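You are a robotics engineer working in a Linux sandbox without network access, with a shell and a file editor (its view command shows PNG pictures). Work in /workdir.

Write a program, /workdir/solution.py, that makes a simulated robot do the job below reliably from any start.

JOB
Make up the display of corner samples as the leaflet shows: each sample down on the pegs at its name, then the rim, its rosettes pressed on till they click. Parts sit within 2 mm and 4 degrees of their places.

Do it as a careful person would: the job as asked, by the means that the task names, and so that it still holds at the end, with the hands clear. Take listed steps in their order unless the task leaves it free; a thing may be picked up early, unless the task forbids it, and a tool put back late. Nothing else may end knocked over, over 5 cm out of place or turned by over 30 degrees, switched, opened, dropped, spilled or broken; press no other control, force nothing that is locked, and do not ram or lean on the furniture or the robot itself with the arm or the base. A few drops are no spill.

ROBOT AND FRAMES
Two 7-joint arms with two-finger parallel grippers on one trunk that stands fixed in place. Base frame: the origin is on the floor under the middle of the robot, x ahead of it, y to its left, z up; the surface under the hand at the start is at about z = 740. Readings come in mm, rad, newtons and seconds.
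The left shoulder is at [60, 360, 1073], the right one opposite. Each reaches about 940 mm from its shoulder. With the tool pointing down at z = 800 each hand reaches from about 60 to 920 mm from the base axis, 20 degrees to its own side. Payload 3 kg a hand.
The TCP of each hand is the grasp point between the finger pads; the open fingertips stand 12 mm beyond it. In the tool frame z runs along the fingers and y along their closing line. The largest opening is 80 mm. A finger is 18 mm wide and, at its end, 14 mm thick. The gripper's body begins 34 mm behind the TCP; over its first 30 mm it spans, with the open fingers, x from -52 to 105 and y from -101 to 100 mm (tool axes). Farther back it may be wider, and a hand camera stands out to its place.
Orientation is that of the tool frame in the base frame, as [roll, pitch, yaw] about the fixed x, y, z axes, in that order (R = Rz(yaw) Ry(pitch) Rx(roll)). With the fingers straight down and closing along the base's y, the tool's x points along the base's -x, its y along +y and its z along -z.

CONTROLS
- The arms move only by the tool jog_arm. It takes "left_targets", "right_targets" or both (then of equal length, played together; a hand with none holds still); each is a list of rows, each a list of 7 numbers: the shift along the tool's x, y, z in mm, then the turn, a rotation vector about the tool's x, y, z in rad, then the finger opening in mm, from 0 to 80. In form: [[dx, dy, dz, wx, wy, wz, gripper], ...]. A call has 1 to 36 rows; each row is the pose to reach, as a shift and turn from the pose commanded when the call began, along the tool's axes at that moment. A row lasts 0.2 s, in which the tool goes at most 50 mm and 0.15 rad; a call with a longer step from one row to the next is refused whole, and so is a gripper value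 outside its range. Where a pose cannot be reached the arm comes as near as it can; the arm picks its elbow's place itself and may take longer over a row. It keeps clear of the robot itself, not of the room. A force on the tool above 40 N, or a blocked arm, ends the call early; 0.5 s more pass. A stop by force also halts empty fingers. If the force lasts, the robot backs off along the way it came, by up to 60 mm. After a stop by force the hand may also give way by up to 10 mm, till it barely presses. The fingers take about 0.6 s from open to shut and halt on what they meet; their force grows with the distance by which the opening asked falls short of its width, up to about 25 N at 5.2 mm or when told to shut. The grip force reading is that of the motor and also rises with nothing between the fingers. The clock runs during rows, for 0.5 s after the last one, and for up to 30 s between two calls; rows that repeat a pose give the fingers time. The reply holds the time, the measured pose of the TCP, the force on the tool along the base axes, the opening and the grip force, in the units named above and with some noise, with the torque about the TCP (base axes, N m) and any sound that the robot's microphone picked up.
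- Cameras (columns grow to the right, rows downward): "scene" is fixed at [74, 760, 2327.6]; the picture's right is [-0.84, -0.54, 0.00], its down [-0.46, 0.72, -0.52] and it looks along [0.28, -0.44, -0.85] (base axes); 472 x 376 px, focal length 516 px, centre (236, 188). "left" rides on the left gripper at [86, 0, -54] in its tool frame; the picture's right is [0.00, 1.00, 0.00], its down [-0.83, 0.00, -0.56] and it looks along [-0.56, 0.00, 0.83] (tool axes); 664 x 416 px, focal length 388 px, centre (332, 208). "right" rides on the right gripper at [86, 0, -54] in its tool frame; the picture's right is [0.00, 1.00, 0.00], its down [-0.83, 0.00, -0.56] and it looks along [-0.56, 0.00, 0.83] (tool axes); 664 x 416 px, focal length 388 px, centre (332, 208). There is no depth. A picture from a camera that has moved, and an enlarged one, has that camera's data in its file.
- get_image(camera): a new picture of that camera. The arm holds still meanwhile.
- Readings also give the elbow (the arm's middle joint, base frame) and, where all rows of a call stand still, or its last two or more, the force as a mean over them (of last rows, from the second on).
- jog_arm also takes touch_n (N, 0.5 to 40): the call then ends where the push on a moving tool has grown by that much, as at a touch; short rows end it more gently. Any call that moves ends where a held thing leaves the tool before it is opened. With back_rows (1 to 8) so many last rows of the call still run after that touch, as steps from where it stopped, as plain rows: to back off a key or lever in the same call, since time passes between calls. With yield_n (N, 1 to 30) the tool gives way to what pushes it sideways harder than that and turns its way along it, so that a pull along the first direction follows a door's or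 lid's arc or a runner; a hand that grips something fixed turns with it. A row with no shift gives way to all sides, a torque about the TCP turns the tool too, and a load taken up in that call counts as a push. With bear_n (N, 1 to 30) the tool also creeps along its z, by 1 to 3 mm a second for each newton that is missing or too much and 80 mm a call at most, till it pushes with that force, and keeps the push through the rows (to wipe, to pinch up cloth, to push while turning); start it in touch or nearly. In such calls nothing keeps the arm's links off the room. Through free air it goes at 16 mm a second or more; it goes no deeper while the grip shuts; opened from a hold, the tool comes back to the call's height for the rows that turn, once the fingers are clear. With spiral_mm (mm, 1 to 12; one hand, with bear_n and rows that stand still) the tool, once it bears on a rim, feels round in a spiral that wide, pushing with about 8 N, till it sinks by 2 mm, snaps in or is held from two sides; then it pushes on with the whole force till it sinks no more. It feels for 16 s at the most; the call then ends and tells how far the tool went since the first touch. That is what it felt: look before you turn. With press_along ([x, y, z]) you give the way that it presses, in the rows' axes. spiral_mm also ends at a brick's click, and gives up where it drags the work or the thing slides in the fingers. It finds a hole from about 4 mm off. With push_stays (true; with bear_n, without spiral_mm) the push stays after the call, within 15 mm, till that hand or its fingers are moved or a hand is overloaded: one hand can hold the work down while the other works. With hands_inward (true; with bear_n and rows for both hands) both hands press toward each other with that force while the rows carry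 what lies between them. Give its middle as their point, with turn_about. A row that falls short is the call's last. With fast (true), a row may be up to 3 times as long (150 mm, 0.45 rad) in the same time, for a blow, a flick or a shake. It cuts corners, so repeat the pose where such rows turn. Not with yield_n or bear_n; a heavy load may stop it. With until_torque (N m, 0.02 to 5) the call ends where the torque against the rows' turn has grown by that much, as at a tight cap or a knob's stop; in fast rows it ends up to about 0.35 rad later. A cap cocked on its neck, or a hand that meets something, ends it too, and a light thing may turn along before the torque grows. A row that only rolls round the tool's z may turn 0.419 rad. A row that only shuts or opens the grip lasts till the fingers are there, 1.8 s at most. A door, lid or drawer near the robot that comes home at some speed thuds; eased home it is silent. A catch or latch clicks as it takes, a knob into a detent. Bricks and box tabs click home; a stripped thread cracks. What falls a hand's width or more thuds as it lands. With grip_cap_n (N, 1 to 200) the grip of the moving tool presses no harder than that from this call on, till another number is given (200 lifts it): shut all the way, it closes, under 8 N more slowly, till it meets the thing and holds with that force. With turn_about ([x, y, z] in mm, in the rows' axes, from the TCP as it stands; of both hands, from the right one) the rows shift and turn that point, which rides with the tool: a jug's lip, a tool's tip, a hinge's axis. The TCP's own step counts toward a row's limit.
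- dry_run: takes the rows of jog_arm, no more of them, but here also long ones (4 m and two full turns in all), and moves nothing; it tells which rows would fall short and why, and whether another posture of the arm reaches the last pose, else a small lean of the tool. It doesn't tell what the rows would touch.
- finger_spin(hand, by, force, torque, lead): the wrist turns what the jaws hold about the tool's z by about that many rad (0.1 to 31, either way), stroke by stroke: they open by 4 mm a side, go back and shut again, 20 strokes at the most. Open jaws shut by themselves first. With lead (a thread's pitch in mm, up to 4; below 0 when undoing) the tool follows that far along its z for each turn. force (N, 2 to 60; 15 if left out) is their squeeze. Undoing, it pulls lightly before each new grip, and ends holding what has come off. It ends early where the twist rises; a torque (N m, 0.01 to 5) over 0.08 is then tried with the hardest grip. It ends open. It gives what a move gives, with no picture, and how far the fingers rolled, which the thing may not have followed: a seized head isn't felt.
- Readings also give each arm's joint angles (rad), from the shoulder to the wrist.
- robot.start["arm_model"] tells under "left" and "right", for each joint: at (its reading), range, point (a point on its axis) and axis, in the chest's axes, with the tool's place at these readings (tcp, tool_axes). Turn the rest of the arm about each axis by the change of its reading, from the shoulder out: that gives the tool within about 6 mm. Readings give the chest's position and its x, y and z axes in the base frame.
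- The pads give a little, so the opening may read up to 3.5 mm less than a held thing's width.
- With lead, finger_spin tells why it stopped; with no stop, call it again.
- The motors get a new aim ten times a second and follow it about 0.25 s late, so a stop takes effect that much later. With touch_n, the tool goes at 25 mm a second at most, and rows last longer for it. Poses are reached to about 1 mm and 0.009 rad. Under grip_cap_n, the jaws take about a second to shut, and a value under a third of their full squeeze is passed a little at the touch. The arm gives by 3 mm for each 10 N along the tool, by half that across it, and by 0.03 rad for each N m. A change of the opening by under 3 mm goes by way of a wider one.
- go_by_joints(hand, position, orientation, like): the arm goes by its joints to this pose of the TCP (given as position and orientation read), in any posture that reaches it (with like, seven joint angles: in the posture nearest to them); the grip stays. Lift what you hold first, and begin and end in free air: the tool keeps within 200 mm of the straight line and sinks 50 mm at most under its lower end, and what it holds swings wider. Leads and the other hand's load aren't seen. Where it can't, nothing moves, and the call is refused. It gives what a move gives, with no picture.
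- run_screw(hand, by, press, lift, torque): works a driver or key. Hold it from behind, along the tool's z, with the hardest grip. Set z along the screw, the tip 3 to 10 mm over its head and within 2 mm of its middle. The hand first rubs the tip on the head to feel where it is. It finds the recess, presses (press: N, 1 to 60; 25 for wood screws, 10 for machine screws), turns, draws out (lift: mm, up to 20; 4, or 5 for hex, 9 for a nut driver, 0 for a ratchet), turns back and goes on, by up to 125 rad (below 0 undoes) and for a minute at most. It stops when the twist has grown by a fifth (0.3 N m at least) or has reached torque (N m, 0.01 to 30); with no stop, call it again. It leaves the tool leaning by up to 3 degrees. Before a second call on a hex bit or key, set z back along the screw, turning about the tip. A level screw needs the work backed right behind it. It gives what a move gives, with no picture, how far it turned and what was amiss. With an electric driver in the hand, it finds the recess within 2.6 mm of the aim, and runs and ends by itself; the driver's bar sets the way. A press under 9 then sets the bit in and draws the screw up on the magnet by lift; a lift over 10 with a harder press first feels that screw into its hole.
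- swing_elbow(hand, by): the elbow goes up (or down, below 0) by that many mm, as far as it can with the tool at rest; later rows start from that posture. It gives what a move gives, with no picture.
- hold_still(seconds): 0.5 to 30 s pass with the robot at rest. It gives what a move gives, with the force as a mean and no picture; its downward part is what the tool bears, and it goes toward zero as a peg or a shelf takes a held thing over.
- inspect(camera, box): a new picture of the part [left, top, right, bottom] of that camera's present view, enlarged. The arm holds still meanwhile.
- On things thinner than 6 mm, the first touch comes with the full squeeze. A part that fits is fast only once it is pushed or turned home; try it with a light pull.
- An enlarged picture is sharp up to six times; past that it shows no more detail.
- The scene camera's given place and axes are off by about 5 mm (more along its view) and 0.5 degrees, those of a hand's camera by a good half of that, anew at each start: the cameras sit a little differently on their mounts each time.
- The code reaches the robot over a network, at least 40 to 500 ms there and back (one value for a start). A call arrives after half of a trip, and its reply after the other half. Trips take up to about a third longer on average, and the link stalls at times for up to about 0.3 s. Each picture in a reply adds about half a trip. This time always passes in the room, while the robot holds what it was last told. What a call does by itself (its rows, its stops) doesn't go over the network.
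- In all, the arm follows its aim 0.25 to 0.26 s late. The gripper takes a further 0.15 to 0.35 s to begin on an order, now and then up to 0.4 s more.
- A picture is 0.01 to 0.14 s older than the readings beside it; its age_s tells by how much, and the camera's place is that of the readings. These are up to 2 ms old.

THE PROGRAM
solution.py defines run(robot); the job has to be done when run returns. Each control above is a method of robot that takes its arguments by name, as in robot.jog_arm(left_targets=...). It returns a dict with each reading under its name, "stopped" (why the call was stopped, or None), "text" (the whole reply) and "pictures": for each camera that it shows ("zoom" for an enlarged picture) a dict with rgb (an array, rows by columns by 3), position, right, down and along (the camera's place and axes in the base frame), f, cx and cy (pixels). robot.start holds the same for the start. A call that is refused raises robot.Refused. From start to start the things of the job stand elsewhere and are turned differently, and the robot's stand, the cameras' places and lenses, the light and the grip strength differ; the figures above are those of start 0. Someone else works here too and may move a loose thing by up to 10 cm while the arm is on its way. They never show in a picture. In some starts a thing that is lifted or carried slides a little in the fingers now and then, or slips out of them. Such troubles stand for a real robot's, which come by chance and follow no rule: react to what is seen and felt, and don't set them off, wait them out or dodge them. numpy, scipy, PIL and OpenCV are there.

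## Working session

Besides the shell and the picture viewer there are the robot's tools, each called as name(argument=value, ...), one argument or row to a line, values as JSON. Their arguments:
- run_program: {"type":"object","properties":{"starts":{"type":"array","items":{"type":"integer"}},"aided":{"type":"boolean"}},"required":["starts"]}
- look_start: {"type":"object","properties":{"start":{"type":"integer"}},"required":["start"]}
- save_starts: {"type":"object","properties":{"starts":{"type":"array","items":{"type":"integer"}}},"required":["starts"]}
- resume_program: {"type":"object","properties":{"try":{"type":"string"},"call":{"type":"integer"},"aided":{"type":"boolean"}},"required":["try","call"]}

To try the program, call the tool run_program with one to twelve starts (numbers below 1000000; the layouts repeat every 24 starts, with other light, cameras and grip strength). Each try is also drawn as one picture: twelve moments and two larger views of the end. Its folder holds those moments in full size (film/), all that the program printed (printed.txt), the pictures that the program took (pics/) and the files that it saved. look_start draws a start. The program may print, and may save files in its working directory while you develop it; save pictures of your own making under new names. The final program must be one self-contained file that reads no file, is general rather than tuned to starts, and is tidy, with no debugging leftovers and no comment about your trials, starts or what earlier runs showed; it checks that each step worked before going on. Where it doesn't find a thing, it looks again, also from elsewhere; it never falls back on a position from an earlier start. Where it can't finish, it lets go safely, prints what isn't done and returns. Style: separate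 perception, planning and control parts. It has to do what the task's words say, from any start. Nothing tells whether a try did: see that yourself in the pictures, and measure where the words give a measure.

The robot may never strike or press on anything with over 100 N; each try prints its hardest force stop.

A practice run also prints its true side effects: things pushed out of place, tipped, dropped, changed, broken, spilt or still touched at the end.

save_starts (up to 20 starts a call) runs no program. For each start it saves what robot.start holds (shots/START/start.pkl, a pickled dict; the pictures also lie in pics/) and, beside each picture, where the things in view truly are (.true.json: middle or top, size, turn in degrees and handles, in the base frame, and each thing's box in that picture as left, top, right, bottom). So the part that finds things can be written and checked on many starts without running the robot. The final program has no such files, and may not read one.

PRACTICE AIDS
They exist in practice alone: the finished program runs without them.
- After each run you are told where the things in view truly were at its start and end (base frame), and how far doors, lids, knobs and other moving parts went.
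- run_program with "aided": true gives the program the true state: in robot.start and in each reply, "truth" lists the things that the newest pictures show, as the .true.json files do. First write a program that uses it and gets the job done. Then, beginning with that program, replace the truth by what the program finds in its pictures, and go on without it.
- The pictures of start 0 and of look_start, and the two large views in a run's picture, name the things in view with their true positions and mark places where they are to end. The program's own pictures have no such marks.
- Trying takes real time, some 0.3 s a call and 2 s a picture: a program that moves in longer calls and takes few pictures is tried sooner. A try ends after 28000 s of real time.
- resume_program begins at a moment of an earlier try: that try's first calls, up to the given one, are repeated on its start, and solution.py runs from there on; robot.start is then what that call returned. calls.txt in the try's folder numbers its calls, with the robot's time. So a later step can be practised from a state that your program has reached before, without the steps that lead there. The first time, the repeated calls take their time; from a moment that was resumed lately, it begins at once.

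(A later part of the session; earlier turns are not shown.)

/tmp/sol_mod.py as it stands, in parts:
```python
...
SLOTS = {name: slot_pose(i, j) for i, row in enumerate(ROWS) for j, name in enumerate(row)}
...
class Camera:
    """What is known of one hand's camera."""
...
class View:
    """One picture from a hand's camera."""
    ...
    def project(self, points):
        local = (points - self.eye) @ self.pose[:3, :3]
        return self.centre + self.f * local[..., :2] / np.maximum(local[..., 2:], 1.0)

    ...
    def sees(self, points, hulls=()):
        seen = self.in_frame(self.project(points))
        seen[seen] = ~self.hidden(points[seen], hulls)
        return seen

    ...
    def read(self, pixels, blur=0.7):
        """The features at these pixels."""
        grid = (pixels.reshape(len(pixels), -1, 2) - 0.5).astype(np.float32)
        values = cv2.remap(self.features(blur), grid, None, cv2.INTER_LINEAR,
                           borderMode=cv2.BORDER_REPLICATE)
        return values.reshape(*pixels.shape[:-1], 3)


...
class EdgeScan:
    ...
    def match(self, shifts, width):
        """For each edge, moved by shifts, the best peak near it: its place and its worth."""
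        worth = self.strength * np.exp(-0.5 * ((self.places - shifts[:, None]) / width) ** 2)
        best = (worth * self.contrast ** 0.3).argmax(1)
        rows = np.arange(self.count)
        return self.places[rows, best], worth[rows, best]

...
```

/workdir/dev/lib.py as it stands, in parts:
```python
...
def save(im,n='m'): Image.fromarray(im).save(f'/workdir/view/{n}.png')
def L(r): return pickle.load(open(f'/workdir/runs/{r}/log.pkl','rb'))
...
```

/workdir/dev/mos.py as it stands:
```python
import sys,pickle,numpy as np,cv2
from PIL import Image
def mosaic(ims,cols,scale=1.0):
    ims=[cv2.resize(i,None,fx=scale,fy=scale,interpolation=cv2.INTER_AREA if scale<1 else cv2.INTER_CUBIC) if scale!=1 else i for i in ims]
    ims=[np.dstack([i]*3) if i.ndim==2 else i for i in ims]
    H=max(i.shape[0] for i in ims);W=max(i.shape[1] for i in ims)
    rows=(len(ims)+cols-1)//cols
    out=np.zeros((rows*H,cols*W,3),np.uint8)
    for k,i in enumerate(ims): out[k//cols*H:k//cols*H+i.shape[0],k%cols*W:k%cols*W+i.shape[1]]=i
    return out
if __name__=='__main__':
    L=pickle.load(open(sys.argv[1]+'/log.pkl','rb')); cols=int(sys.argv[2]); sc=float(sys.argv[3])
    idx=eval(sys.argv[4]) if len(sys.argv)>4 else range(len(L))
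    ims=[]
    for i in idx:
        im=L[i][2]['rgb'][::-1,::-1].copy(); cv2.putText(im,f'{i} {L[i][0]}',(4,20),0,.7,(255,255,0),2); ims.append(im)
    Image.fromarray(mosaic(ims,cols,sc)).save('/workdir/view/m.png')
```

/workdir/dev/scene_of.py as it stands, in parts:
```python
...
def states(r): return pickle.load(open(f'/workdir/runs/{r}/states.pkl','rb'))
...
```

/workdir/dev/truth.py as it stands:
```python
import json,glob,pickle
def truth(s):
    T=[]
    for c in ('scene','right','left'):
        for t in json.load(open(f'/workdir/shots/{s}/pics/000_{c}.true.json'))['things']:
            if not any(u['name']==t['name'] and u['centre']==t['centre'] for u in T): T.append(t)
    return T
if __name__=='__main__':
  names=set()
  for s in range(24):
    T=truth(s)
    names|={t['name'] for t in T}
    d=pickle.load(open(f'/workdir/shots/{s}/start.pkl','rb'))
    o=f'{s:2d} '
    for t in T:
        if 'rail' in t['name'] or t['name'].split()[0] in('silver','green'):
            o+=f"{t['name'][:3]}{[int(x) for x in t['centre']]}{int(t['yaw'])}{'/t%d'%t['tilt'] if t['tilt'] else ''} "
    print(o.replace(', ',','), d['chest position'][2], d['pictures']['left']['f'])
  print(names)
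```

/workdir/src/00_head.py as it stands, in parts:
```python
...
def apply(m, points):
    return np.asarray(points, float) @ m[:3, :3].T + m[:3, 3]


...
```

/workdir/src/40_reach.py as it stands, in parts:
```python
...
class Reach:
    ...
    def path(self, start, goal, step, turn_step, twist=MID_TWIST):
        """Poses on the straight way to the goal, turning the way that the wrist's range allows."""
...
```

```bash
cd /workdir && cat src/45_plan.py
```

```text
# ======================================================================================
# Planning: grips, moves and routes
# ======================================================================================

@dataclass(frozen=True)
class Grip:
    width: float
    clearance: float      # of the fingertips over what the part lies on
    most_rise: float      # how much higher than that the fingers may take it


GRIPS = {"sample": Grip(LEG_WIDTH, 4.0, 3.0), "short": Grip(RAIL_WIDTH, 3.2, 4.5), "long": Grip(RAIL_WIDTH, 3.2, 4.5),
         "rosette": Grip(2 * ROSETTE_PROFILE[0][0], 2.7, 3.5)}
LEANS = np.array([0, 10, -10, 20, -20, 26, -26, 32, 37, 42, 47, 51]) * DEG      # about the closing line
SIDE_ROLL = 12 * DEG
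SWEEPS = (0, 12, -12, 26, -26)      # how far one finger may draw a rosette along as the two shut
TIP_BEYOND, FINGER_HALF, WIDEST = 11.5, 9.0, 80
# The room that the open fingers leave round the part, the room round them, and what that costs.
PICK_ROOMS = ((8, 4, 0), (6, 2, 1.5), (3, 1, 5), (2, 0, 12))
# How far one swing may shift and turn the tool, and the room that it then needs beside and below.
SWINGS = ((np.inf, np.inf, 20, 12), (130, 0.7, 8, 8), (55, 0.3, 1, 4))


@dataclass(eq=False)
class Hold:
    """A way to hold a part."""
    spot: np.ndarray      # a frame under the gripped spot, in the part's frame; y is the closing line
    tool: np.ndarray      # the tool in the part's frame
    cost: float
    exact: bool           # whether the part's place in the hand is known well enough to seat it


def grip_spots(name):
    """Where a part can be gripped: (frame, cost, whether it may be seated so)."""
    if name == "rosette":
        return [(pose((ahead, 0, 0)), abs(ahead) / 3, ahead == 0) for ahead in (0, 3, -3, 5.5)]
    if name in SLOTS:
        # Near a leg's end, with the corner toward the camera, the fingers fit between neighbours.
        return [(flat_pose(*((along, 9) if leg == 0 else (9, along)), 0, (leg + back) * np.pi / 2),
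                 0.3 * back + (70 - along) / 20, along == 70 and not back)
                for leg in (0, 1) for along in (70, 55, 40) for back in (0, 2)]
    # Beside a seated rail there is room for a finger only between the samples' ends.
    between = FIRST_TIP_Y - LEG * np.sqrt(0.5) - SLOT_PITCH * np.arange(0.5, 5)
    seating = [0, ROW_X] if name == "short" else abs(between)
    others = [0, 45, 90, 120, RAIL_LENGTH[name] / 2 - 32]
    return [(pose((along, 0, 0)), (along / 70) ** 2, exact) for exact, spots in ((True, seating), (False, others))
            for along in sorted({sign * spot for spot in spots for sign in (1, -1)})]


@cache
def holds_of(name):
    holds = []
    for spot, cost, exact in grip_spots(name):
        for lean in LEANS:
            height = GRIPS[kind_of(name)].clearance + TIP_BEYOND * np.cos(lean) + FINGER_HALF * abs(np.sin(lean))
            tool = spot @ tool_pose(height * UP, 0, (0, lean, 0))
            inside = np.abs(apply(tool, HAND)[:, None] - SHAPES[name].boxes[:, :3]) < SHAPES[name].boxes[:, 3:] + 4
            if not inside.all(2).any():
                upright = name != "rosette" or abs(lean) < 27 * DEG
                holds.append(Hold(spot, tool, cost + (lean / (15 * DEG)) ** 2, exact and upright))
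    if name == "rosette":       # one that has tumbled is met from the side, or even from below
        holds += [Hold(np.eye(4), tool_pose(5 * UP, 0, (0, lean * DEG, 0)) @ pose((aside, 0, -depth)),
                       8 + abs(lean) / 8 + abs(aside) / 3, False)
                  for lean in (*range(-35, -70, -10), *range(57, 170, 8))
                  for aside, depth in ((0, 5), (0, 8), (5, 7), (-5, 7), (8, 7), (-8, 7))]
    return holds


def bite(name, tool):
    """How much of the part's wall the pads cover at most. tool: its pose in the part's frame."""
    if name != "rosette":
        return np.inf
    wall = ROSETTE_PROFILE[1][1]
    x, _, z = apply(inverse(tool), np.linspace(0, wall, 20)[:, None] * UP).T
    return wall * np.mean((abs(x) < FINGER_HALF + 0.5) & (z < TIP_BEYOND))


def centred_between_pads(where, hold):
    """A part's pose in the tool's frame, once the pads have turned and pushed it to lie between them."""
    spot = where @ hold.spot @ pose(7 * UP)
    wanted = np.sign(spot[1, 1]) * np.array([0, 1, 0])
    turn = pose(turn=np.cross(spot[:3, 1], wanted))
    return pose(spot[:3, 3] * [1, 0, 1]) @ turn @ pose(-spot[:3, 3]) @ where


@dataclass(eq=False)
class Pick:
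    side: str
    hold: Hold
    stance: np.ndarray    # the part's pose, of those that are alike the one that the hold refers to
    tool: np.ndarray
    opening: float
    cost: float
    square: bool          # whether the fingers meet the part just as the hold has it

    def follow(self, part, before):
        """Goes along with a new measure of the part. False if the change calls for a new plan."""
        change = part.pose @ inverse(before)
        if part.name == "rosette" and tilt_of(inverse(before) @ part.pose) < 10 * DEG:
            change = pose(part.middle - apply(before, part.shape.middle))
        shift = (change @ self.tool - self.tool)[:3, 3]
        self.tool, self.stance = change @ self.tool, change @ self.stance
        return np.linalg.norm(shift) < 2.5 and np.linalg.norm(turn_of(change)) < 3 * DEG


@dataclass(eq=False)
class Ending:
    """A way to bring a part to its place."""
    side: str
    hold: Hold
    target: np.ndarray    # the part's pose when it is let go
    place: int
    cost: float


@dataclass(eq=False)
class Move:
    part: Part
    pick: Pick
    target: np.ndarray
    place: int = None     # None where the part is only set aside


@dataclass(eq=False)
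class Load:
    """A part in the hand."""
    part: Part
    hold: Hold
    gripped: np.ndarray   # the part's pose in the tool's frame when it was taken
    where: np.ndarray     # and now

    def has_slipped(self):
        """Whether it has slid or turned between the pads by too much to be seated so."""
        pivot = self.hold.spot @ pose(10 * UP)
        slip = inverse(self.gripped @ pivot) @ self.where @ pivot
        return slip[2, 3] < -6 or np.linalg.norm(turn_of(slip)) > 8 * DEG


def release_poses(name):
    """Poses about its seat at which a part may be let go, with their costs.

    A long rail may be let go once it is on the posts, where the hand can't follow it down.
    """
    poses = [(np.eye(4), 0)]
    if name == "long":
        poses += [(pose(rise * UP) @ pose(10 * UP, (roll * DEG, 0, 0)) @ pose(-10 * UP), 1 + abs(roll) / 3)
                  for rise, roll in ((4, 0), (4, 4), (4, -4), (8, 0), (8, 4), (8, -4), (8, 8), (8, -8))]
    return poses


def put_downs(name, tool):
    """Where the tool may let go of a part, from where that will lie, with costs; level first.

    tool: its pose in the part's frame. Where the hand leans too far, the part is let go tilted.
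    """
    shape = SHAPES[name]
    fingers = apply(raised(tool, -2), finger_points(round(GRIPS[kind_of(name)].width)))
    body, choices = np.vstack([shape.points, fingers]), []
    for angle in sorted(range(-112, 113, 8), key=abs):
        turn = pose(shape.middle, angle * DEG * tool[:3, 1]) @ pose(-shape.middle)
        turned = raised(turn @ tool, -apply(turn, body)[:, 2].min())
        if apply(turned, HAND)[:, 2].min() > 4:
            choices.append((turned, (angle / 5) ** 2))
    return choices


class Planner:
    def __init__(self, scene, reaches):
        self.scene, self.reaches = scene, reaches
        self.failed = []      # poses of the tool at which a grip went wrong

    # ---- taking a part up

    def pick_at(self, name, hold, stance, roll, sweep, room):
        """The tool's pose, opening and cost for this hold, and whether it meets the part squarely.

        The hand is rolled about the part, and stands aside by sweep. None if there is no room.
        """
        grip = GRIPS[kind_of(name)]
        pivot = hold.spot @ pose(7 * UP)
        centred = stance @ pivot @ pose(turn=(roll, 0, 0)) @ inverse(pivot) @ hold.tool
        if sweep and abs(room.overlap(stance, [sweep * hold.tool[:3, 1]], 0)) > 2:
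            return None
        for play, slack, cost in PICK_ROOMS:
            least = round(grip.width + 2 * play + 10 * abs(np.sin(roll)))
            opening = min(least + 2 * abs(sweep), WIDEST)
            tool = centred @ pose((0, np.sign(sweep) * (opening - least) / 2, 0))
            fingers = finger_points(opening, opening - grip.width if sweep else 0)
            rise = max(room.overlap(tool, fingers, slack) + 1.2, 0)
            if rise <= grip.most_rise:
                rise = max(room.overlap(tool, HAND, slack + 1) + 1, rise)
            tool = raised(tool, rise)
            if rise <= grip.most_rise and (lack := max(5 - bite(name, inverse(stance) @ tool), 0)) < 2.8:
                doubt = 6 * sum(np.linalg.norm(other[:3, 3] - tool[:3, 3]) < 12
                                and np.linalg.norm(turn_of(inverse(other) @ tool)) < 0.4 for other in self.failed)
                cost += rise + lack ** 2 + doubt + (roll / (6 * DEG)) ** 2 / 2 + np.sqrt(abs(sweep) / 4)
                return tool, opening, cost, rise < 1 and abs(roll) < 0.01 and not sweep
        return None

    def picks(self, part, room, holds, awkward):
        """The free ways to take the part with these holds; awkward: also with the hand rolled or aside."""
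        stances = part.pose @ likenesses(part.name)
        for hold in holds:
            tools = stances @ hold.tool
            spares = np.max([reach.spare(tools) for reach in self.reaches.values()], axis=0)
            for stance in stances[(spares > (-60 if awkward else 0)) & (tools[:, 2, 2] < -0.5)]:
                slant = np.arcsin((stance @ hold.spot)[2, 1])
                if not awkward:
                    ways = [(0, 0)]
                elif part.name == "rosette":
                    ways = [(-slant, sweep) for sweep in SWEEPS if abs(slant) < 0.2]
                else:
                    ways = [(roll, 0) for roll in {0, -slant / 2, -slant, SIDE_ROLL - slant, -SIDE_ROLL - slant}]
                for tool, opening, cost, square in filter(None, (
                        self.pick_at(part.name, hold, stance, *way, room) for way in ways)):
                    for side, reach in self.reaches.items():
                        if (strain := reach.strain(tool)) < np.inf:
                            yield Pick(side, hold, stance, tool, opening, cost + hold.cost + strain, square)

    def difficulty(self, part):
        """The cost of the plainest way to take the part. One that lies on the board comes first."""
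        if part.pose is None:
            return np.inf
        if self.scene.beyond_board(part.middle) < 0:
            return -1.0
        picks = self.picks(part, Room(self.scene, [part], firm=True), holds_of(part.name), tilt_of(part.pose) > 2 * DEG)
        return min((pick.cost for pick in picks), default=part.middle[0])

    # ---- putting it down

    def endings(self, part):
        """For each arm, hold and free place, the best way to seat the part."""
        room, name = Room(self.scene, [part]), part.name
        releases, release_costs = zip(*release_poses(name))
        gap = round(GRIPS[kind_of(name)].width)
        rooms = ((gap + 8, 3, 0), (gap, 1, 1))
        endings = []
        for place in self.scene.free_places(name):
            targets = (self.scene.seat(name, place) @ likenesses(name)[:, None] @ releases).reshape(-1, 4, 4)
            for hold in holds_of(name):
                for side, reach in self.reaches.items() if hold.exact else ():
                    tools = targets @ hold.tool
                    costs = hold.cost + reach.strain(tools) + np.resize(release_costs, len(tools))
                    best = None
                    for k in np.argsort(costs):
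                        if costs[k] >= (best.cost if best else np.inf):
                            break
                        extra = next((cost for opening, slack, cost in rooms
                                      if room.hand_fits(tools[k], opening, slack)), np.inf)
                        extra += 3 * (room.overlap(tools[k], HAND, 6) > -2)
                        if costs[k] + extra < (best.cost if best else np.inf):
                            best = Ending(side, hold, targets[k], place, costs[k] + extra)
                    endings += [best] if best else []
        return sorted(endings, key=lambda ending: ending.cost)

    def free_poses(self, part, room):
        """Poses on the bare table in front of the board with room round the part, and their costs."""
        scene = self.scene
        room_round = cv2.distanceTransform((room.heights < scene.table + 1).astype(np.uint8), cv2.DIST_L2, 5)
        x, y = np.mgrid[-350:-170:15, -480:481:15].reshape(2, -1)
        middles = apply(scene.board, np.c_[x, y, np.full(len(x), -BOARD_THICKNESS)])
        outline = surface_points(part.shape.boxes * [1, 1, 0, 1, 1, 0], 20) - part.shape.middle * [1, 1, 0]
        poses, costs = [], []
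        for yaw in np.arange(0, 360, 30 if part.name in RAIL_LENGTH else 45) * DEG:
            turn = flat_pose(0, 0, 0, yaw)
            around = room_round[tuple(scene.cells(middles[:, None] + apply(turn, outline)))].min(1)
            for middle, free in zip(middles[around > 18], around[around > 18]):
                poses.append(pose(middle) @ turn @ pose(-part.shape.middle * [1, 1, 0]))
                costs.append(max(36 - free, 0) / 3)
        return np.array(poses).reshape(-1, 4, 4), np.array(costs)

    def parking(self, part, grips, endings, room):
        """Where to set the part aside, so that it can be seated from there.

        grips: (side, tool at the start, tool in the part's frame at the end, cost).
        Gives the number of the grip to use, and the part's pose.
        """
        poses, costs = self.free_poses(part, room)
        onward = np.full(len(poses), 30.0)
        for ending in endings[:24]:
            tools = poses[:, None] @ likenesses(part.name)[::3 if part.name == "rosette" else 1] @ ending.hold.tool
            way = np.linalg.norm(poses[:, :2, 3] - ending.target[:2, 3], axis=1) / 300
            onward = np.minimum(onward, ending.cost + way + self.reaches[ending.side].strain(tools).min(1))
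        costs = costs + onward + np.linalg.norm(poses[:, :2, 3] - part.pose[:2, 3], axis=1) / 300
        totals = []
        for side, start, tool, cost in grips:
            reach = self.reaches[side]
            turn = abs(reach.twist(poses @ tool) - reach.twist(start))
            totals.append(cost + costs + reach.strain(poses @ tool) + (turn / np.pi) ** 2)
        totals = np.array(totals)
        opening = round(GRIPS[kind_of(part.name)].width + 14)
        for index in np.argsort(totals, axis=None)[:300]:
            i, j = np.unravel_index(index, totals.shape)
            tool = poses[j] @ grips[i][2]
            if (totals[i, j] < np.inf and room.overlap(tool, finger_points(opening), 6) < 2
                    and room.overlap(tool, HAND, 10) < -3):
                return i, poses[j]
        return None

    def refuge(self, side, load):
        """Where to set aside a part that is already in the hand. None if there is no room."""
        part = load.part
        held = inverse(load.where)
        grips = [(side, part.pose @ held, tool, cost) for tool, cost in put_downs(part.name, held)[:3]]
        found = grips and self.parking(part, grips, self.endings(part), Room(self.scene, [part]))
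        return found[1] if found else None

    def put_down(self, side, load, target):
        """The tool's pose at which to let the load go, so that it comes to lie at the target."""
        room, gap = Room(self.scene, [load.part]), round(GRIPS[kind_of(load.part.name)].width)
        tools = (target @ tool for tool, _ in put_downs(load.part.name, inverse(load.where))[:3])
        return next((tool for tool in tools if self.reaches[side].spare(tool) > 0
                     and room.hand_fits(raised(tool, 2), gap, 1)), None)

    # ---- what to do next

    def seating_move(self, part, endings, room):
        if tilt_of(part.pose) > 2 * DEG:
            return None
        best, move = np.inf, None
        picks = self.picks(part, room, list({ending.hold: 0 for ending in endings}), awkward=False)
        for pick in picks:
            for ending in endings:
                way = np.linalg.norm(ending.target[:2, 3] - part.middle[:2]) / 300
                cost = pick.cost + ending.cost - pick.hold.cost + way
                if (pick.square and pick.hold is ending.hold and pick.side == ending.side and cost < best
                        and cost < endings[0].cost + 12):
                    best, move = cost, Move(part, pick, ending.target, ending.place)
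        return move

    def parking_move(self, part, endings, room):
        plain = tilt_of(part.pose) < 2 * DEG and part.name != "rosette"
        picks = list(self.picks(part, room, holds_of(part.name), awkward=False)) if plain else []
        picks = picks or list(self.picks(part, room, holds_of(part.name), awkward=True))
        picks = [pick for side in SIDES
                 for pick in sorted((p for p in picks if p.side == side), key=lambda p: p.cost)[:10]]
        picks = [pick for pick in picks if put_downs(part.name, pick.hold.tool)]
        grips = [(pick.side, pick.tool, put_downs(part.name, pick.hold.tool)[0][0], pick.cost) for pick in picks]
        found = grips and self.parking(part, grips, endings, room)
        return Move(part, picks[found[0]], found[1]) if found else None

    def neighbours(self, points, distance, waiting):
        """The loose parts within that distance of the points, nearest first."""
        apart = {other: other.distance(points) for other in self.scene.known(waiting) if other.place is None}
        return sorted((other for other in apart if apart[other] < distance), key=apart.get)

    def suspects(self, part, waiting):
        """The loose parts beside the grips that went wrong on this one, once there are several."""
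        spots = [tool[:3, 3] for tool in self.failed if part.distance([tool[:3, 3]]) < 15]
        return self.neighbours(spots, 45, waiting) if spots[1:] else []

    def forget_grips(self, part):
        """With this part gone, the grips that went wrong beside it may work."""
        self.failed = [tool for tool in self.failed if part.distance([tool[:3, 3]]) > 45]

    def hindrances(self, part, waiting):
        """The fewest loose parts, nearest first, without which this one could be taken."""
        near = self.neighbours(apply(part.pose, part.shape.skin), 60, waiting)
        for group in [[other] for other in near] + [near] * (len(near) > 1):
            room = Room(self.scene, [part, *group], firm=True)
            holds = [hold for hold in holds_of(part.name) if hold.cost < 5]
            if any(self.picks(part, room, holds, awkward=tilt_of(part.pose) > 2 * DEG)):
                yield from group

    def squatters(self, part):
        """The other loose parts that lie on a free place of this one."""
        seats = [self.scene.seat(part.name, place) for place in self.scene.free_places(part.name)]
        return [other for other in self.scene.known([part]) if other.place is None and any(
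            covered_share(other.shape, other.pose, part.shape, seat)
            or covered_share(part.shape, seat, other.shape, other.pose) for seat in seats)]

    def next_move(self, part, waiting=()):
        """The move that seats the part or, failing that, brings that nearer. None if there is none.

        waiting: the parts that this one is in the way of; it is then only set aside.
        """
        def first_of(others):
            return next(filter(None, (self.next_move(other, [*waiting, part]) for other in others)), None)

        if not waiting and (squatters := self.squatters(part)):
            return first_of(squatters)
        room, endings = Room(self.scene, [part], firm=True), self.endings(part)
        return (first_of(self.suspects(part, [*waiting, part]))
                or (not waiting and self.seating_move(part, endings, room))
                or self.parking_move(part, endings, room)
                or first_of(self.hindrances(part, [*waiting, part])))

    # ---- routes and poses for the empty hand

    def route(self, side, start, goal, opening, load=None):
        """A free way to the goal, or None: the poses between a straight rise and a straight descent.

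        The arm swings from each to the next by its joints, for on long straight moves its elbow strays.
        """
        reach, scene = self.reaches[side], self.scene
        room = Room(scene, [load.part] if load else [])
        points = np.vstack([HAND, surface_points(finger_boxes(opening), 8)]
                           + ([apply(load.where, surface_points(load.part.shape.boxes, 10))] if load else []))

        def in_the_open(tool):
            x, y, _ = apply(inverse(scene.board), tool[:3, 3])
            return pose(scene.board[:3, :3] @ [min(x, -130) - x, np.clip(y, -250, 250) - y, 0]) @ tool

        def drawn_back(tool):
            return pose(-110 * unit(tool[:3, 2] * [1, 1, 0] + 0.2 * scene.board[:3, 0])) @ tool

        def leg(a, b):
            """Its cost, and the ends of its swings; these are the shorter, the less room there is."""
            line = reach.path(a, b, 20, 0.08)
            line_is_free = all(room.overlap(tool, points, 1) < -4 for tool in line)
            for step, turn, slack, clearance in SWINGS if line_is_free else SWINGS[:1]:
                ends = reach.path(a, b, step, turn)
                joints = [reach.joints_for(tool) for tool in (a, *ends)]
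                if all(room.overlap(tool, points, slack) < -clearance
                       for pair in zip(joints, joints[1:]) for tool in reach.swing(*pair)):
                    return len(line) + 8 * len(ends) + 10 * np.maximum(-reach.spare(np.array(ends)), 0).sum(), ends
            return np.inf, []

        best, way = np.inf, None
        for height in scene.table + np.array([0, 85, 130, 200]):
            first, last = (raised(tool, max(height - tool[2, 3], 0)) for tool in (start, goal))
            rises = (first[2, 3] - start[2, 3], last[2, 3] - goal[2, 3])
            climb = sum(6 + rise / (2.5 if load else 10) for rise in rises if rise)     # a load may slip: keep it low
            detours = [in_the_open(first), in_the_open(last), drawn_back(first), drawn_back(last)]
            for via in ([], *zip(detours), detours[:2]):
                stops = [first, *via, last]
                if climb + sum(len(reach.path(a, b, 20, 0.08)) + 8 for a, b in zip(stops, stops[1:])) < best:
                    costs, ends = zip(*map(leg, stops, stops[1:]))
                    if climb + sum(costs) < best:
                        best, way = climb + sum(costs), sum(ends, [first])
        return way

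    def lookout(self, side, mount, point, distance, yaw):
        """A free pose, as near as may be to the one asked, from which the camera looks at the point."""
        room, choices = Room(self.scene), []
        for turn in np.arange(-180, 180, 30):
            for tilt in (30, 15, 0, -15, -30):
                for farther in (1, 1.25, 1.6):
                    tool = look_pose(mount, point, distance * farther, yaw + turn * DEG, tilt * DEG)
                    cost = (abs(turn) / 30 + abs(tilt - 15) / 12 + 5 * (farther - 1)
                            + self.reaches[side].strain(tool))
                    choices.append((cost, tool))
        for cost, tool in sorted(choices, key=lambda choice: choice[0]):
            if (cost < np.inf and room.overlap(tool, HAND, 20) < -20
                    and room.overlap(tool, finger_points(80), 20) < -20):
                return tool
        return None

    def press_pose(self, point, handy):
        """The arm, the handy one if it can, and the pose with which the shut fingertips rest on that point."""
        room, choices = Room(self.scene), []
        for yaw in np.arange(0, 360, 30) * DEG:
            for lean in LEANS[:5]:
                lowest_edge = pose((-FINGER_HALF * np.sign(lean), 0, TIP_BEYOND))
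                tool = flat_pose(*point, yaw) @ tool_pose((0, 0, 0), 0, (0, lean, 0)) @ inverse(lowest_edge)
                choices += [(reach.strain(tool) + (lean / (8 * DEG)) ** 2 + (side != handy), side, tool)
                            for side, reach in self.reaches.items()]
        for cost, side, tool in sorted(choices, key=lambda choice: choice[0]):
            if cost < np.inf and room.hand_fits(raised(tool, 1.5), 0, 3):
                return side, tool
        return None


def look_pose(mount, point, distance, yaw, pitch):
    """The tool's pose at which its camera has the point in the middle of its picture."""
    tool = flat_pose(0, 0, 0, yaw) @ pose(turn=(0, pitch, 0)) @ DOWN
    tool[:3, 3] = point - apply(tool @ mount, (0, 0, distance))
    return tool
```

```bash
cd /workdir && cat dev/lib.py dev/scene_of.py | head -90; cat dev/py; ls runs | tail -32 | tr '\n' ' '
```

```text
import sys,glob,pickle,time,json
src=''.join(open(f).read() for f in sorted(glob.glob('/workdir/src/[0-9]*.py')))
open('/tmp/sol_mod.py','w').write(src); sys.path.insert(0,'/tmp')
from sol_mod import *
import sol_mod as S
from PIL import Image
from mos import mosaic
from truth import truth
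np.set_printoptions(precision=2,suppress=True,linewidth=190)
def save(im,n='m'): Image.fromarray(im).save(f'/workdir/view/{n}.png')
def L(r): return pickle.load(open(f'/workdir/runs/{r}/log.pkl','rb'))
ALIAS={'brown':'walnut','purple':'plum','beige':'pine'}
def tpose(t):
    n=t['name'].split()[0]; n=ALIAS.get(n,n); c=np.array(t['centre']); y=t['yaw']*DEG
    if 'sample' in t['name']:
        return n,flat_pose(c[0],c[1],t['foot_top_z'][0] if not t['tilt'] else c[2]-9,y)@pose((-42.5,-42.5,0))
    if 'rail' in t['name']: return n,flat_pose(c[0],c[1],c[2]-7,y)
    return 'rosette',flat_pose(c[0],c[1],c[2]-7,0)
def tool_of(st,h):
    m=np.eye(4); m[:3,:3]=Rotation.from_euler('xyz',st[h+'_orientation']).as_matrix(); m[:3,3]=st[h+'_position']; return m
def draw(view,items,k=2,hulls=(),crop=None):
    im=cv2.resize(np.clip(view.rgb,0,255).astype(np.uint8),None,fx=k,fy=k,interpolation=cv2.INTER_CUBIC)
    for sh,w,*lab in items:
        s=EdgeScan(view,sh,w,hulls,2)
        if not s.count: continue
        pl,wo=s.match(np.zeros(s.count),max(.8,.4*np.median(s.scale)))
        for p,q in zip(s.pixels,wo): cv2.circle(im,tuple(np.rint((p*k-.5)*16).astype(int)),14,(0,255,0) if q>.4 else (255,0,0),-1,cv2.LINE_AA,4)
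    im=im[::-1,::-1].copy()
    for sh,w,*lab in items:
        if lab: cv2.putText(im,lab[0],tuple(((view.size-view.project(apply(w,sh.middle)))*k).astype(int)),0,.3+.1*k,(255,255,0),1,cv2.LINE_AA)
    return im
def views(r):
    out=[]
    for t,s,p,x in L(r):
        if 'jpg' in p: p['rgb']=cv2.imdecode(p['jpg'],1)
        v=View(p,Camera(**x['cam']),x['gap']); v.tag=t; v.n=len(out); out.append(v)
    return out
def resid(shape,where,vs,key,hulls=(),reach=1.5):
    G={}
    for v in vs:
        s=EdgeScan(v,shape,where,hulls,reach)
        if not s.count: continue
        pl,wo=s.match(np.zeros(s.count),max(.8,.6*np.median(s.scale)))
        rate=s.shift_rate()@where[:3,:3]
        idx=[np.flatnonzero((shape.points==q).all(1))[0] for q in s.local]
        for i,q,p,w,r,o in zip(idx,s.local,pl,wo,rate,s.outline):
            n=unit(shape.normals[i].sum(0)); k=key(q,shape.tangents[i],o)
            sg=np.sign(r@n) if abs(r@n)>.15*np.linalg.norm(r) else 0
            if k and w>.3 and sg: G.setdefault(k,[]).append(p*sg/np.linalg.norm(r))
    for k in sorted(G): print('   ',k,len(G[k]),round(np.median(G[k]),2),round(np.std(G[k]),2))
from lib import *
RUN={1:'019_start1',3:'019_start3',8:'019_start8',9:'022_start9',10:'022_start10',11:'022_start11',12:'022_start12',13:'023_start13',14:'023_start14',15:'023_start15',17:'023_start17',23:'023_start23'}
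def states(r): return pickle.load(open(f'/workdir/runs/{r}/states.pkl','rb'))
def scene_of(r):
    V=views(r); st=states(r); b=st[min(st)]['board']; W=[V[i] for i in (1,5,6,7,8,12,13,14)]
    sc=Scene(b); sc.find_surroundings(W); sc.update(W,FAINT); return sc
def scene_at(r,n,base=None):
    st=states(r); k=max(k for k in st if k<=n); s=st[k]
    sc=base or scene_of(r); sc.board=s['board']
    for p,(_,w,pl) in zip(sc.parts,s['parts']): p.pose,p.place=w,pl
    sc.floor=cv2.imdecode(s['floor'],-1).astype(np.float32); sc.floor[sc.floor>=2000]=np.inf; sc.read_floor([]); return sc
if __name__=='__main__':
  for s in map(int,sys.argv[1:]):
    sc=scene_of(RUN[s]); pickle.dump(sc,open(f'/tmp/sc{s}.pkl','wb')); print(s,[p.name for p in sc.missing()],flush=True)
#!/bin/bash
cd /workdir/dev; OMP_NUM_THREADS=1 PYTHONPATH=/workdir/dev:$PYTHONPATH python3 "$@"
033_start27 033_start35 033_start41 034_start35 035_start35 036_start35 037_start35 038_start24 038_start40 038_start42 038_start44 039_start48 039_start49 039_start57 039_start68 040_start26 040_start28 040_start29 040_start30 040_start31 040_start32 040_start46 040_start73 041_start34 041_start36 041_start37 041_start38 041_start39 041_start43 041_start45 041_start47 041_start55 
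```

```bash
cd /workdir && cat > dev/t_lab.py <<'EOF'
from lib import *
from scene_of import states
import os,re
runs={}
for r in sorted(os.listdir('/workdir/runs')):
    m=re.match(r'(\d+)_start(\d+)$',r)
    if m and int(m[1])>=26 and os.path.exists(f'/workdir/runs/{r}/states.pkl') and os.path.exists(f'/workdir/runs/{r}/log.pkl'):
        runs.setdefault(int(m[2])%24,[]).append(r)
rows=[]
for lay in range(24):
    for r in runs.get(lay,[])[::-1]:
        try:
            st=states(r); b=st[min(st)]['board']; lg=L(r)[:15]
            if len(lg)<12: continue
            V=[]
            for t,s,p,x in lg:
                if 'jpg' in p: p['rgb']=cv2.imdecode(p['jpg'],1)
                V.append(View(p,Camera(**x['cam']),x['gap']))
            tiles=[]
            for name,slot in SLOTS.items():
                u,v=np.meshgrid(np.arange(11,65,0.5),np.arange(16,2,-0.5))
                pts=apply(b@slot,np.dstack([u,v,0*u]))
                ok=[w for w in V if w.sees(pts[::9,::20].reshape(-1,3)).all()]
                w=min(ok,key=lambda w:np.linalg.norm(w.eye-pts[14,54]))
                im=cv2.remap(w.rgb,(w.project(pts)-.5).astype('f'),None,cv2.INTER_CUBIC)
                tiles.append(np.clip(im*220/np.percentile(im,90),0,255).astype(np.uint8)[::-1,::-1])
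            rows.append(np.hstack(tiles)); print(lay,r,end='; '); break
        except Exception as e: print('\n',r,repr(e))
save(np.vstack(rows))
EOF
dev/py t_lab.py
```

```text
0 039_start48; 1 040_start73; 2 040_start26; 3 033_start27; 4 040_start28; 5 040_start29; 6 040_start30; 7 041_start55; 8 040_start32; 9 039_start57; 10 041_start34; 
 036_start35 ValueError('min() iterable argument is empty')

 034_start35 ValueError('min() iterable argument is empty')
11 033_start35; 12 041_start36; 13 041_start37; 14 041_start38; 15 041_start39; 16 038_start40; 17 033_start41; 18 038_start42; 19 041_start43; 20 039_start68; 21 041_start45; 22 040_start46; 23 041_start47; 
```

View /workdir/view/m.png

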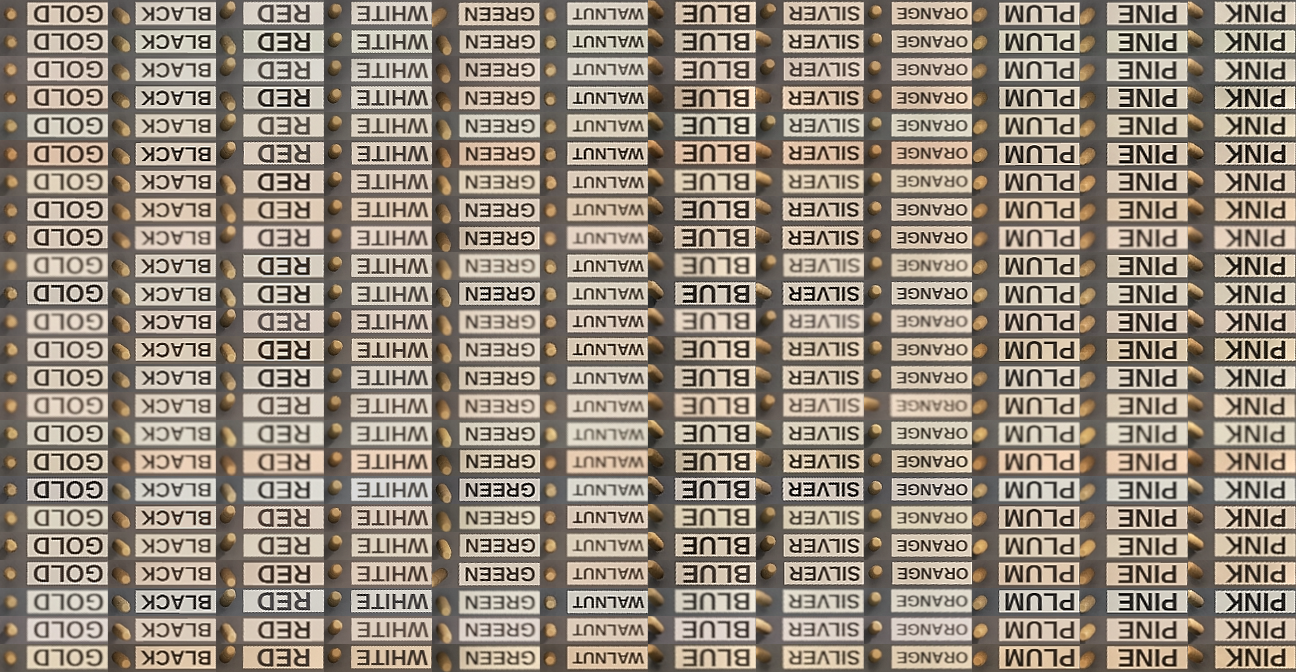

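```bash
cd /workdir && cat dev/mv.sh dev/tr.sh; grep -n -i "force\|stopp" runs/041_start37/moves.txt | head; grep -n -i "stop" runs/041_start37/calls.txt | head -5; head -3 runs/041_start37/moves.txt | cut -c1-250
```

```text
#!/bin/bash
# mv.sh run from to : compact moves
awk -v a=$2 -v b=$3 '$1>=a&&$1<=b' /workdir/runs/$1/moves.txt | sed -E 's/; the commanded pose[^(]*\(/ (/; s/stopped in row/row/; s/\((left|right) hand\): the force on the tool//; s/, \[[-0-9., ]{30,}\]//; s/jog_arm/jog/; s/go_by_joints/gj/; s/None //; s/,//g; s/as much as was asked//' | cut -c1-150
#!/bin/bash
# tr.sh run from to : compact trace
awk -v a=$2 -v b=$3 '{n=substr($1,2)+0} n>=a&&n<=b' /workdir/runs/$1/trace.txt | sed -E 's/ +/ /g; s/\[ /[/g; s/; the commanded pose is now the measured one//; s/np.float64//g; s/array//g; s/-0\.( |\])/0\1/g; s/ t0.0//g' | cut -c1-${4:-200}
50:68 136.8 jog_arm stopped in row 8 (left hand): the force on the tool changed by as much as was asked; the commanded pose now lies on the row's line, as far along as the tool got ('left', [408.6, 136.1, 754.9], [0.539, 0.396, 0.023, 2.625, -0.021, 0.119, -1.775], [0.1, -0.6, 0.3], 17.2) 
62:83 162.5 jog_arm stopped in row 6 (left hand): the force on the tool changed by as much as was asked; the commanded pose now lies on the row's line, as far along as the tool got ('left', [764.4, 77.1, 770.4], [0.379, 1.086, 0.005, 1.145, -0.005, 0.916, -0.393], [1.1, 0.3, 0.7], 17.3) 
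74:99 194.4 jog_arm stopped in row 8 (right hand): the force on the tool changed by as much as was asked; the commanded pose now lies on the row's line, as far along as the tool got ('right', [445.0, -109.0, 754.5], [0.579, 0.454, -0.003, 2.482, -0.026, 0.208, -0.962], [1.0, -0.3, 0.6], 17.4) 
85:113 220.0 jog_arm stopped in row 8 (right hand): the force on the tool changed by as much as was asked; the commanded pose now lies on the row's line, as far along as the tool got ('right', [410.9, 41.5, 755.4], [0.819, 0.562, 0.026, 2.236, -0.08, 0.344, -1.438], [0.1, -0.3, -0.2], 17.6) 
96:127 246.1 jog_arm stopped in row 8 (right hand): the force on the tool changed by as much as was asked; the commanded pose now lies on the row's line, as far along as the tool got ('right', [320.9, -49.5, 756.7], [0.855, 0.379, 0.003, 2.651, -0.079, 0.113, -1.421], [-0.2, -0.2, 0.8], 17.5) 
125:168 336.2 jog_arm stopped in row 8 (left hand): the force on the tool changed by as much as was asked; the commanded pose now lies on the row's line, as far along as the tool got ('left', [289.6, 15.5, 755.4], [0.937, 0.393, 0.031, 2.628, -0.038, 0.117, -1.351], [-0.2, -0.1, 0.7], 17.4) 
150:200 395.4 jog_arm stopped in row 8 (right hand): the force on the tool changed by as much as was asked; the commanded pose now lies on the row's line, as far along as the tool got ('right', [383.5, -298.2, 757.8], [0.159, 0.283, 0.035, 2.789, 0.113, 0.234, -3.061], [-0.8, 0.4, 2.2], 17.4) 
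161:214 422.4 jog_arm stopped in row 6 (right hand): the force on the tool changed by as much as was asked; the commanded pose now lies on the row's line, as far along as the tool got ('right', [676.9, -59.5, 771.1], [0.433, 0.918, 0.044, 1.428, -0.117, 0.962, -3.398], [-0.8, -0.6, 0.1], 17.3) 
186:247 488.4 jog_arm stopped in row 6 (right hand): the force on the tool changed by as much as was asked; the commanded pose now lies on the row's line, as far along as the tool got ('right', [764.2, -151.0, 769.9], [0.3, 0.99, -0.017, 1.328, 0.031, 0.827, 1.058], [-0.2, -1.1, -0.3], 17.3) 
198:263 516.7 jog_arm stopped in row 6 (right hand): the force on the tool changed by as much as was asked; the commanded pose now lies on the row's line, as far along as the tool got ('right', [546.4, 76.7, 769.8], [0.675, 0.763, 0.058, 1.775, -0.072, 0.599, -3.156], [-1.0, -0.3, 0.1], 17.7) 
1 1.8 go_by_joints None ('left', [399.5, 380.0, 1059.8], [-0.056, -0.651, -0.002, 2.712, -0.005, 1.079, -0.056], [-0.3, 0.5, 0.2], 80.2) 
2 3.9 go_by_joints None ('right', [587.4, -109.8, 1070.9], [0.405, 0.253, 0.003, 1.7, 0.105, 1.428, 0.386], [0.8, 1.0, 0.2], 80.1) 
3 5.1 hold_still None 
```

```bash
cd /workdir && cat src/[0-9]*.py > /tmp/all.py && awk 'length>120{print FILENAME": "FNR": "length}' src/*.py; python3 -m pyflakes /tmp/all.py 2>&1 | head; python3 - <<'EOF'
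import ast,re,collections
s=open('/tmp/all.py').read(); t=ast.parse(s)
names=collections.Counter(re.findall(r'[A-Za-z_][A-Za-z_0-9]*',s))
for n in ast.walk(t):
    if isinstance(n,(ast.FunctionDef,ast.ClassDef)) and names[n.name]<2: print('def',n.name)
    if isinstance(n,ast.Name) and isinstance(n.ctx,ast.Store) and names[n.id]<2: print('var',n.id,n.lineno)
    if isinstance(n,ast.Attribute) and isinstance(n.ctx,ast.Store) and names[n.attr]<2: print('attr',n.attr,n.lineno)
    if isinstance(n,ast.alias) and names[(n.asname or n.name)]<2: print('imp',n.name)
    if isinstance(n,ast.FunctionDef):
        used={x.id for x in ast.walk(n) if isinstance(x,ast.Name) and isinstance(x.ctx,ast.Load)}
        for a in n.args.args:
            if a.arg not in used and a.arg!='self': print('arg',n.name,a.arg)
        for x in ast.walk(n):
            if isinstance(x,ast.Name) and isinstance(x.ctx,ast.Store) and x.id not in used and x.id!='_': print('local',n.name,x.id)
        if n.args.args and n.args.args[0].arg=='self' and 'self' not in used: print('noself',n.name)
EOF
```

```text
python3.13: No module named pyflakes
noself on_other_levels
noself name_sightings
noself check_load
noself fit_in_hand
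```

```bash
cd /workdir && grep -h "jog_arm [a-z]" runs/041_start37/moves.txt | grep -v "None\|as much as was asked" | cut -c1-420; for r in runs/040_start* runs/041_start*; do echo -n "$r: "; grep "jog_arm [a-z]\|go_by_joints [a-zA-Z]" $r/moves.txt | grep -v " None \|as much as was asked" | sed -E "s/^([0-9]+) [0-9.]+ ([a-z_]+) (.{70}).*/\1 \3|/" | tr '\n' ' ' | cut -c1-330; echo; done
```

```text
446 858.0 jog_arm stopped in row 4 (right hand): it sank and bears again, or is held from two sides; the commanded pose is now the measured one ('right', [514.1, 4.5, 769.1], [0.681, 0.616, -0.003, 2.059, -0.017, 0.476, -0.869], [-0.2, 0.6, -0.2], 21.2) 
508 981.6 jog_arm stopped in row 4 (right hand): the force on the tool passed its limit at 40 N (the readings are from after the stop); the commanded pose is now the measured one ('right', [793.5, -148.1, 780.2], [0.29, 1.08, -0.014, 1.127, 0.014, 0.934, 0.257], [-0.6, 0.5, 0.8], 14.1) 
runs/040_start26: 240 stopped in row 4 (left hand): it sank and bears again, or is held from| 292 stopped in row 4 (left hand): it sank and bears again, or is held from| 440 stopped in row 4 (left hand): the force on the tool passed its limit a| 520 stopped in row 4 (right hand): the force on the tool passed its limit | 571 stopped in row 4 (righ

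runs/040_start28: 85 stopped in row 4 (left hand): it sank and bears again, or is held from| 151 stopped in row 4 (right hand): it sank and bears again, or is held fro| 245 stopped (right hand): the held thing left the tool; the commanded pose| 282 stopped in row 10 (right hand): the held thing left the tool; the comm| 303 stopped in row 4 (right

runs/040_start29: 
runs/040_start30: 127 stopped in row 4 (right hand): it sank and bears again, or is held fro| 206 stopped in row 4 (right hand): it sank and bears again, or is held fro| 224 stopped in row 4 (right hand): it sank and bears again, or is held fro| 438 stopped in row 4 (right hand): the force on the tool passed its limit | 567 stopped in row 4 (left

runs/040_start31: 
runs/040_start32: 142 stopped in row 4 (right hand): it sank and bears again, or is held fro| 364 stopped in row 4 (left hand): it sank and bears again, or is held from| 511 stopped in row 4 (right hand): it sank and bears again, or is held fro| 

runs/040_start46: 136 stopped in row 8 (right hand): the held thing left the tool; the comma| 333 stopped in row 4 (left hand): it sank and bears again, or is held from| 472 stopped in row 4 (left hand): the force on the tool passed its limit a| 518 stopped in row 4 (left hand): it sank and bears again, or is held from| 542 stopped in row 4 (left

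runs/040_start73: 518 stopped in row 4 (right hand): it sank and bears again, or is held fro| 519 stopped in row 4 (right hand): it sank and bears again, or is held fro| 572 stopped in row 4 (right hand): it sank and bears again, or is held fro| 

runs/041_start34: 144 stopped in row 4 (right hand): it sank and bears again, or is held fro| 228 stopped in row 10 (right hand): the held thing left the tool; the comm| 389 stopped in row 1 (left hand): the held thing left the tool; the comman| 645 stopped in row 4 (right hand): it sank and bears again, or is held fro| 674 stopped in row 4 (left

runs/041_start36: 302 stopped in row 4 (left hand): it sank and bears again, or is held from| 341 stopped in row 4 (right hand): it sank and bears again, or is held fro| 

runs/041_start37: 446 stopped in row 4 (right hand): it sank and bears again, or is held fro| 508 stopped in row 4 (right hand): the force on the tool passed its limit | 

runs/041_start38: 296 stopped in row 4 (left hand): it sank and bears again, or is held from| 314 stopped in row 4 (left hand): it sank and bears again, or is held from| 428 stopped in row 4 (left hand): it sank and bears again, or is held from| 543 stopped (right hand): the held thing left the tool; the commanded pose| 593 stopped in row 4 (left

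runs/041_start39: 275 stopped in row 4 (right hand): it sank and bears again, or is held fro| 292 stopped in row 4 (right hand): it sank and bears again, or is held fro| 315 stopped in row 4 (left hand): it sank and bears again, or is held from| 352 stopped in row 4 (left hand): it sank and bears again, or is held from| 390 stopped in row 4 (righ

runs/041_start43: 274 stopped in row 4 (left hand): it sank and bears again, or is held from| 294 stopped in row 4 (left hand): it sank and bears again, or is held from| 334 stopped in row 4 (left hand): it sank and bears again, or is held from| 393 stopped in row 4 (left hand): it sank and bears again, or is held from| 555 stopped in row 4 (left

runs/041_start45: 145 stopped in row 4 (right hand): it sank and bears again, or is held fro| 316 stopped in row 4 (left hand): it sank and bears again, or is held from| 352 stopped in row 4 (right hand): it sank and bears again, or is held fro| 418 stopped in row 4 (left hand): it sank and bears again, or is held from| 609 stopped in row 4 (righ

runs/041_start47: 151 stopped in row 4 (right hand): it sank and bears again, or is held fro| 247 stopped in row 4 (left hand): it sank and bears again, or is held from| 269 stopped in row 4 (left hand): it sank and bears again, or is held from| 329 stopped in row 4 (left hand): it sank and bears again, or is held from| 351 stopped in row 4 (left

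runs/041_start55: 80 stopped (right hand): the held thing left the tool; the commanded pose| 178 stopped in row 4 (right hand): it sank and bears again, or is held fro| 322 stopped in row 4 (left hand): it sank and bears again, or is held from| 472 stopped in row 4 (right hand): it sank and bears again, or is held fro| 516 stopped in row 4 (right
```

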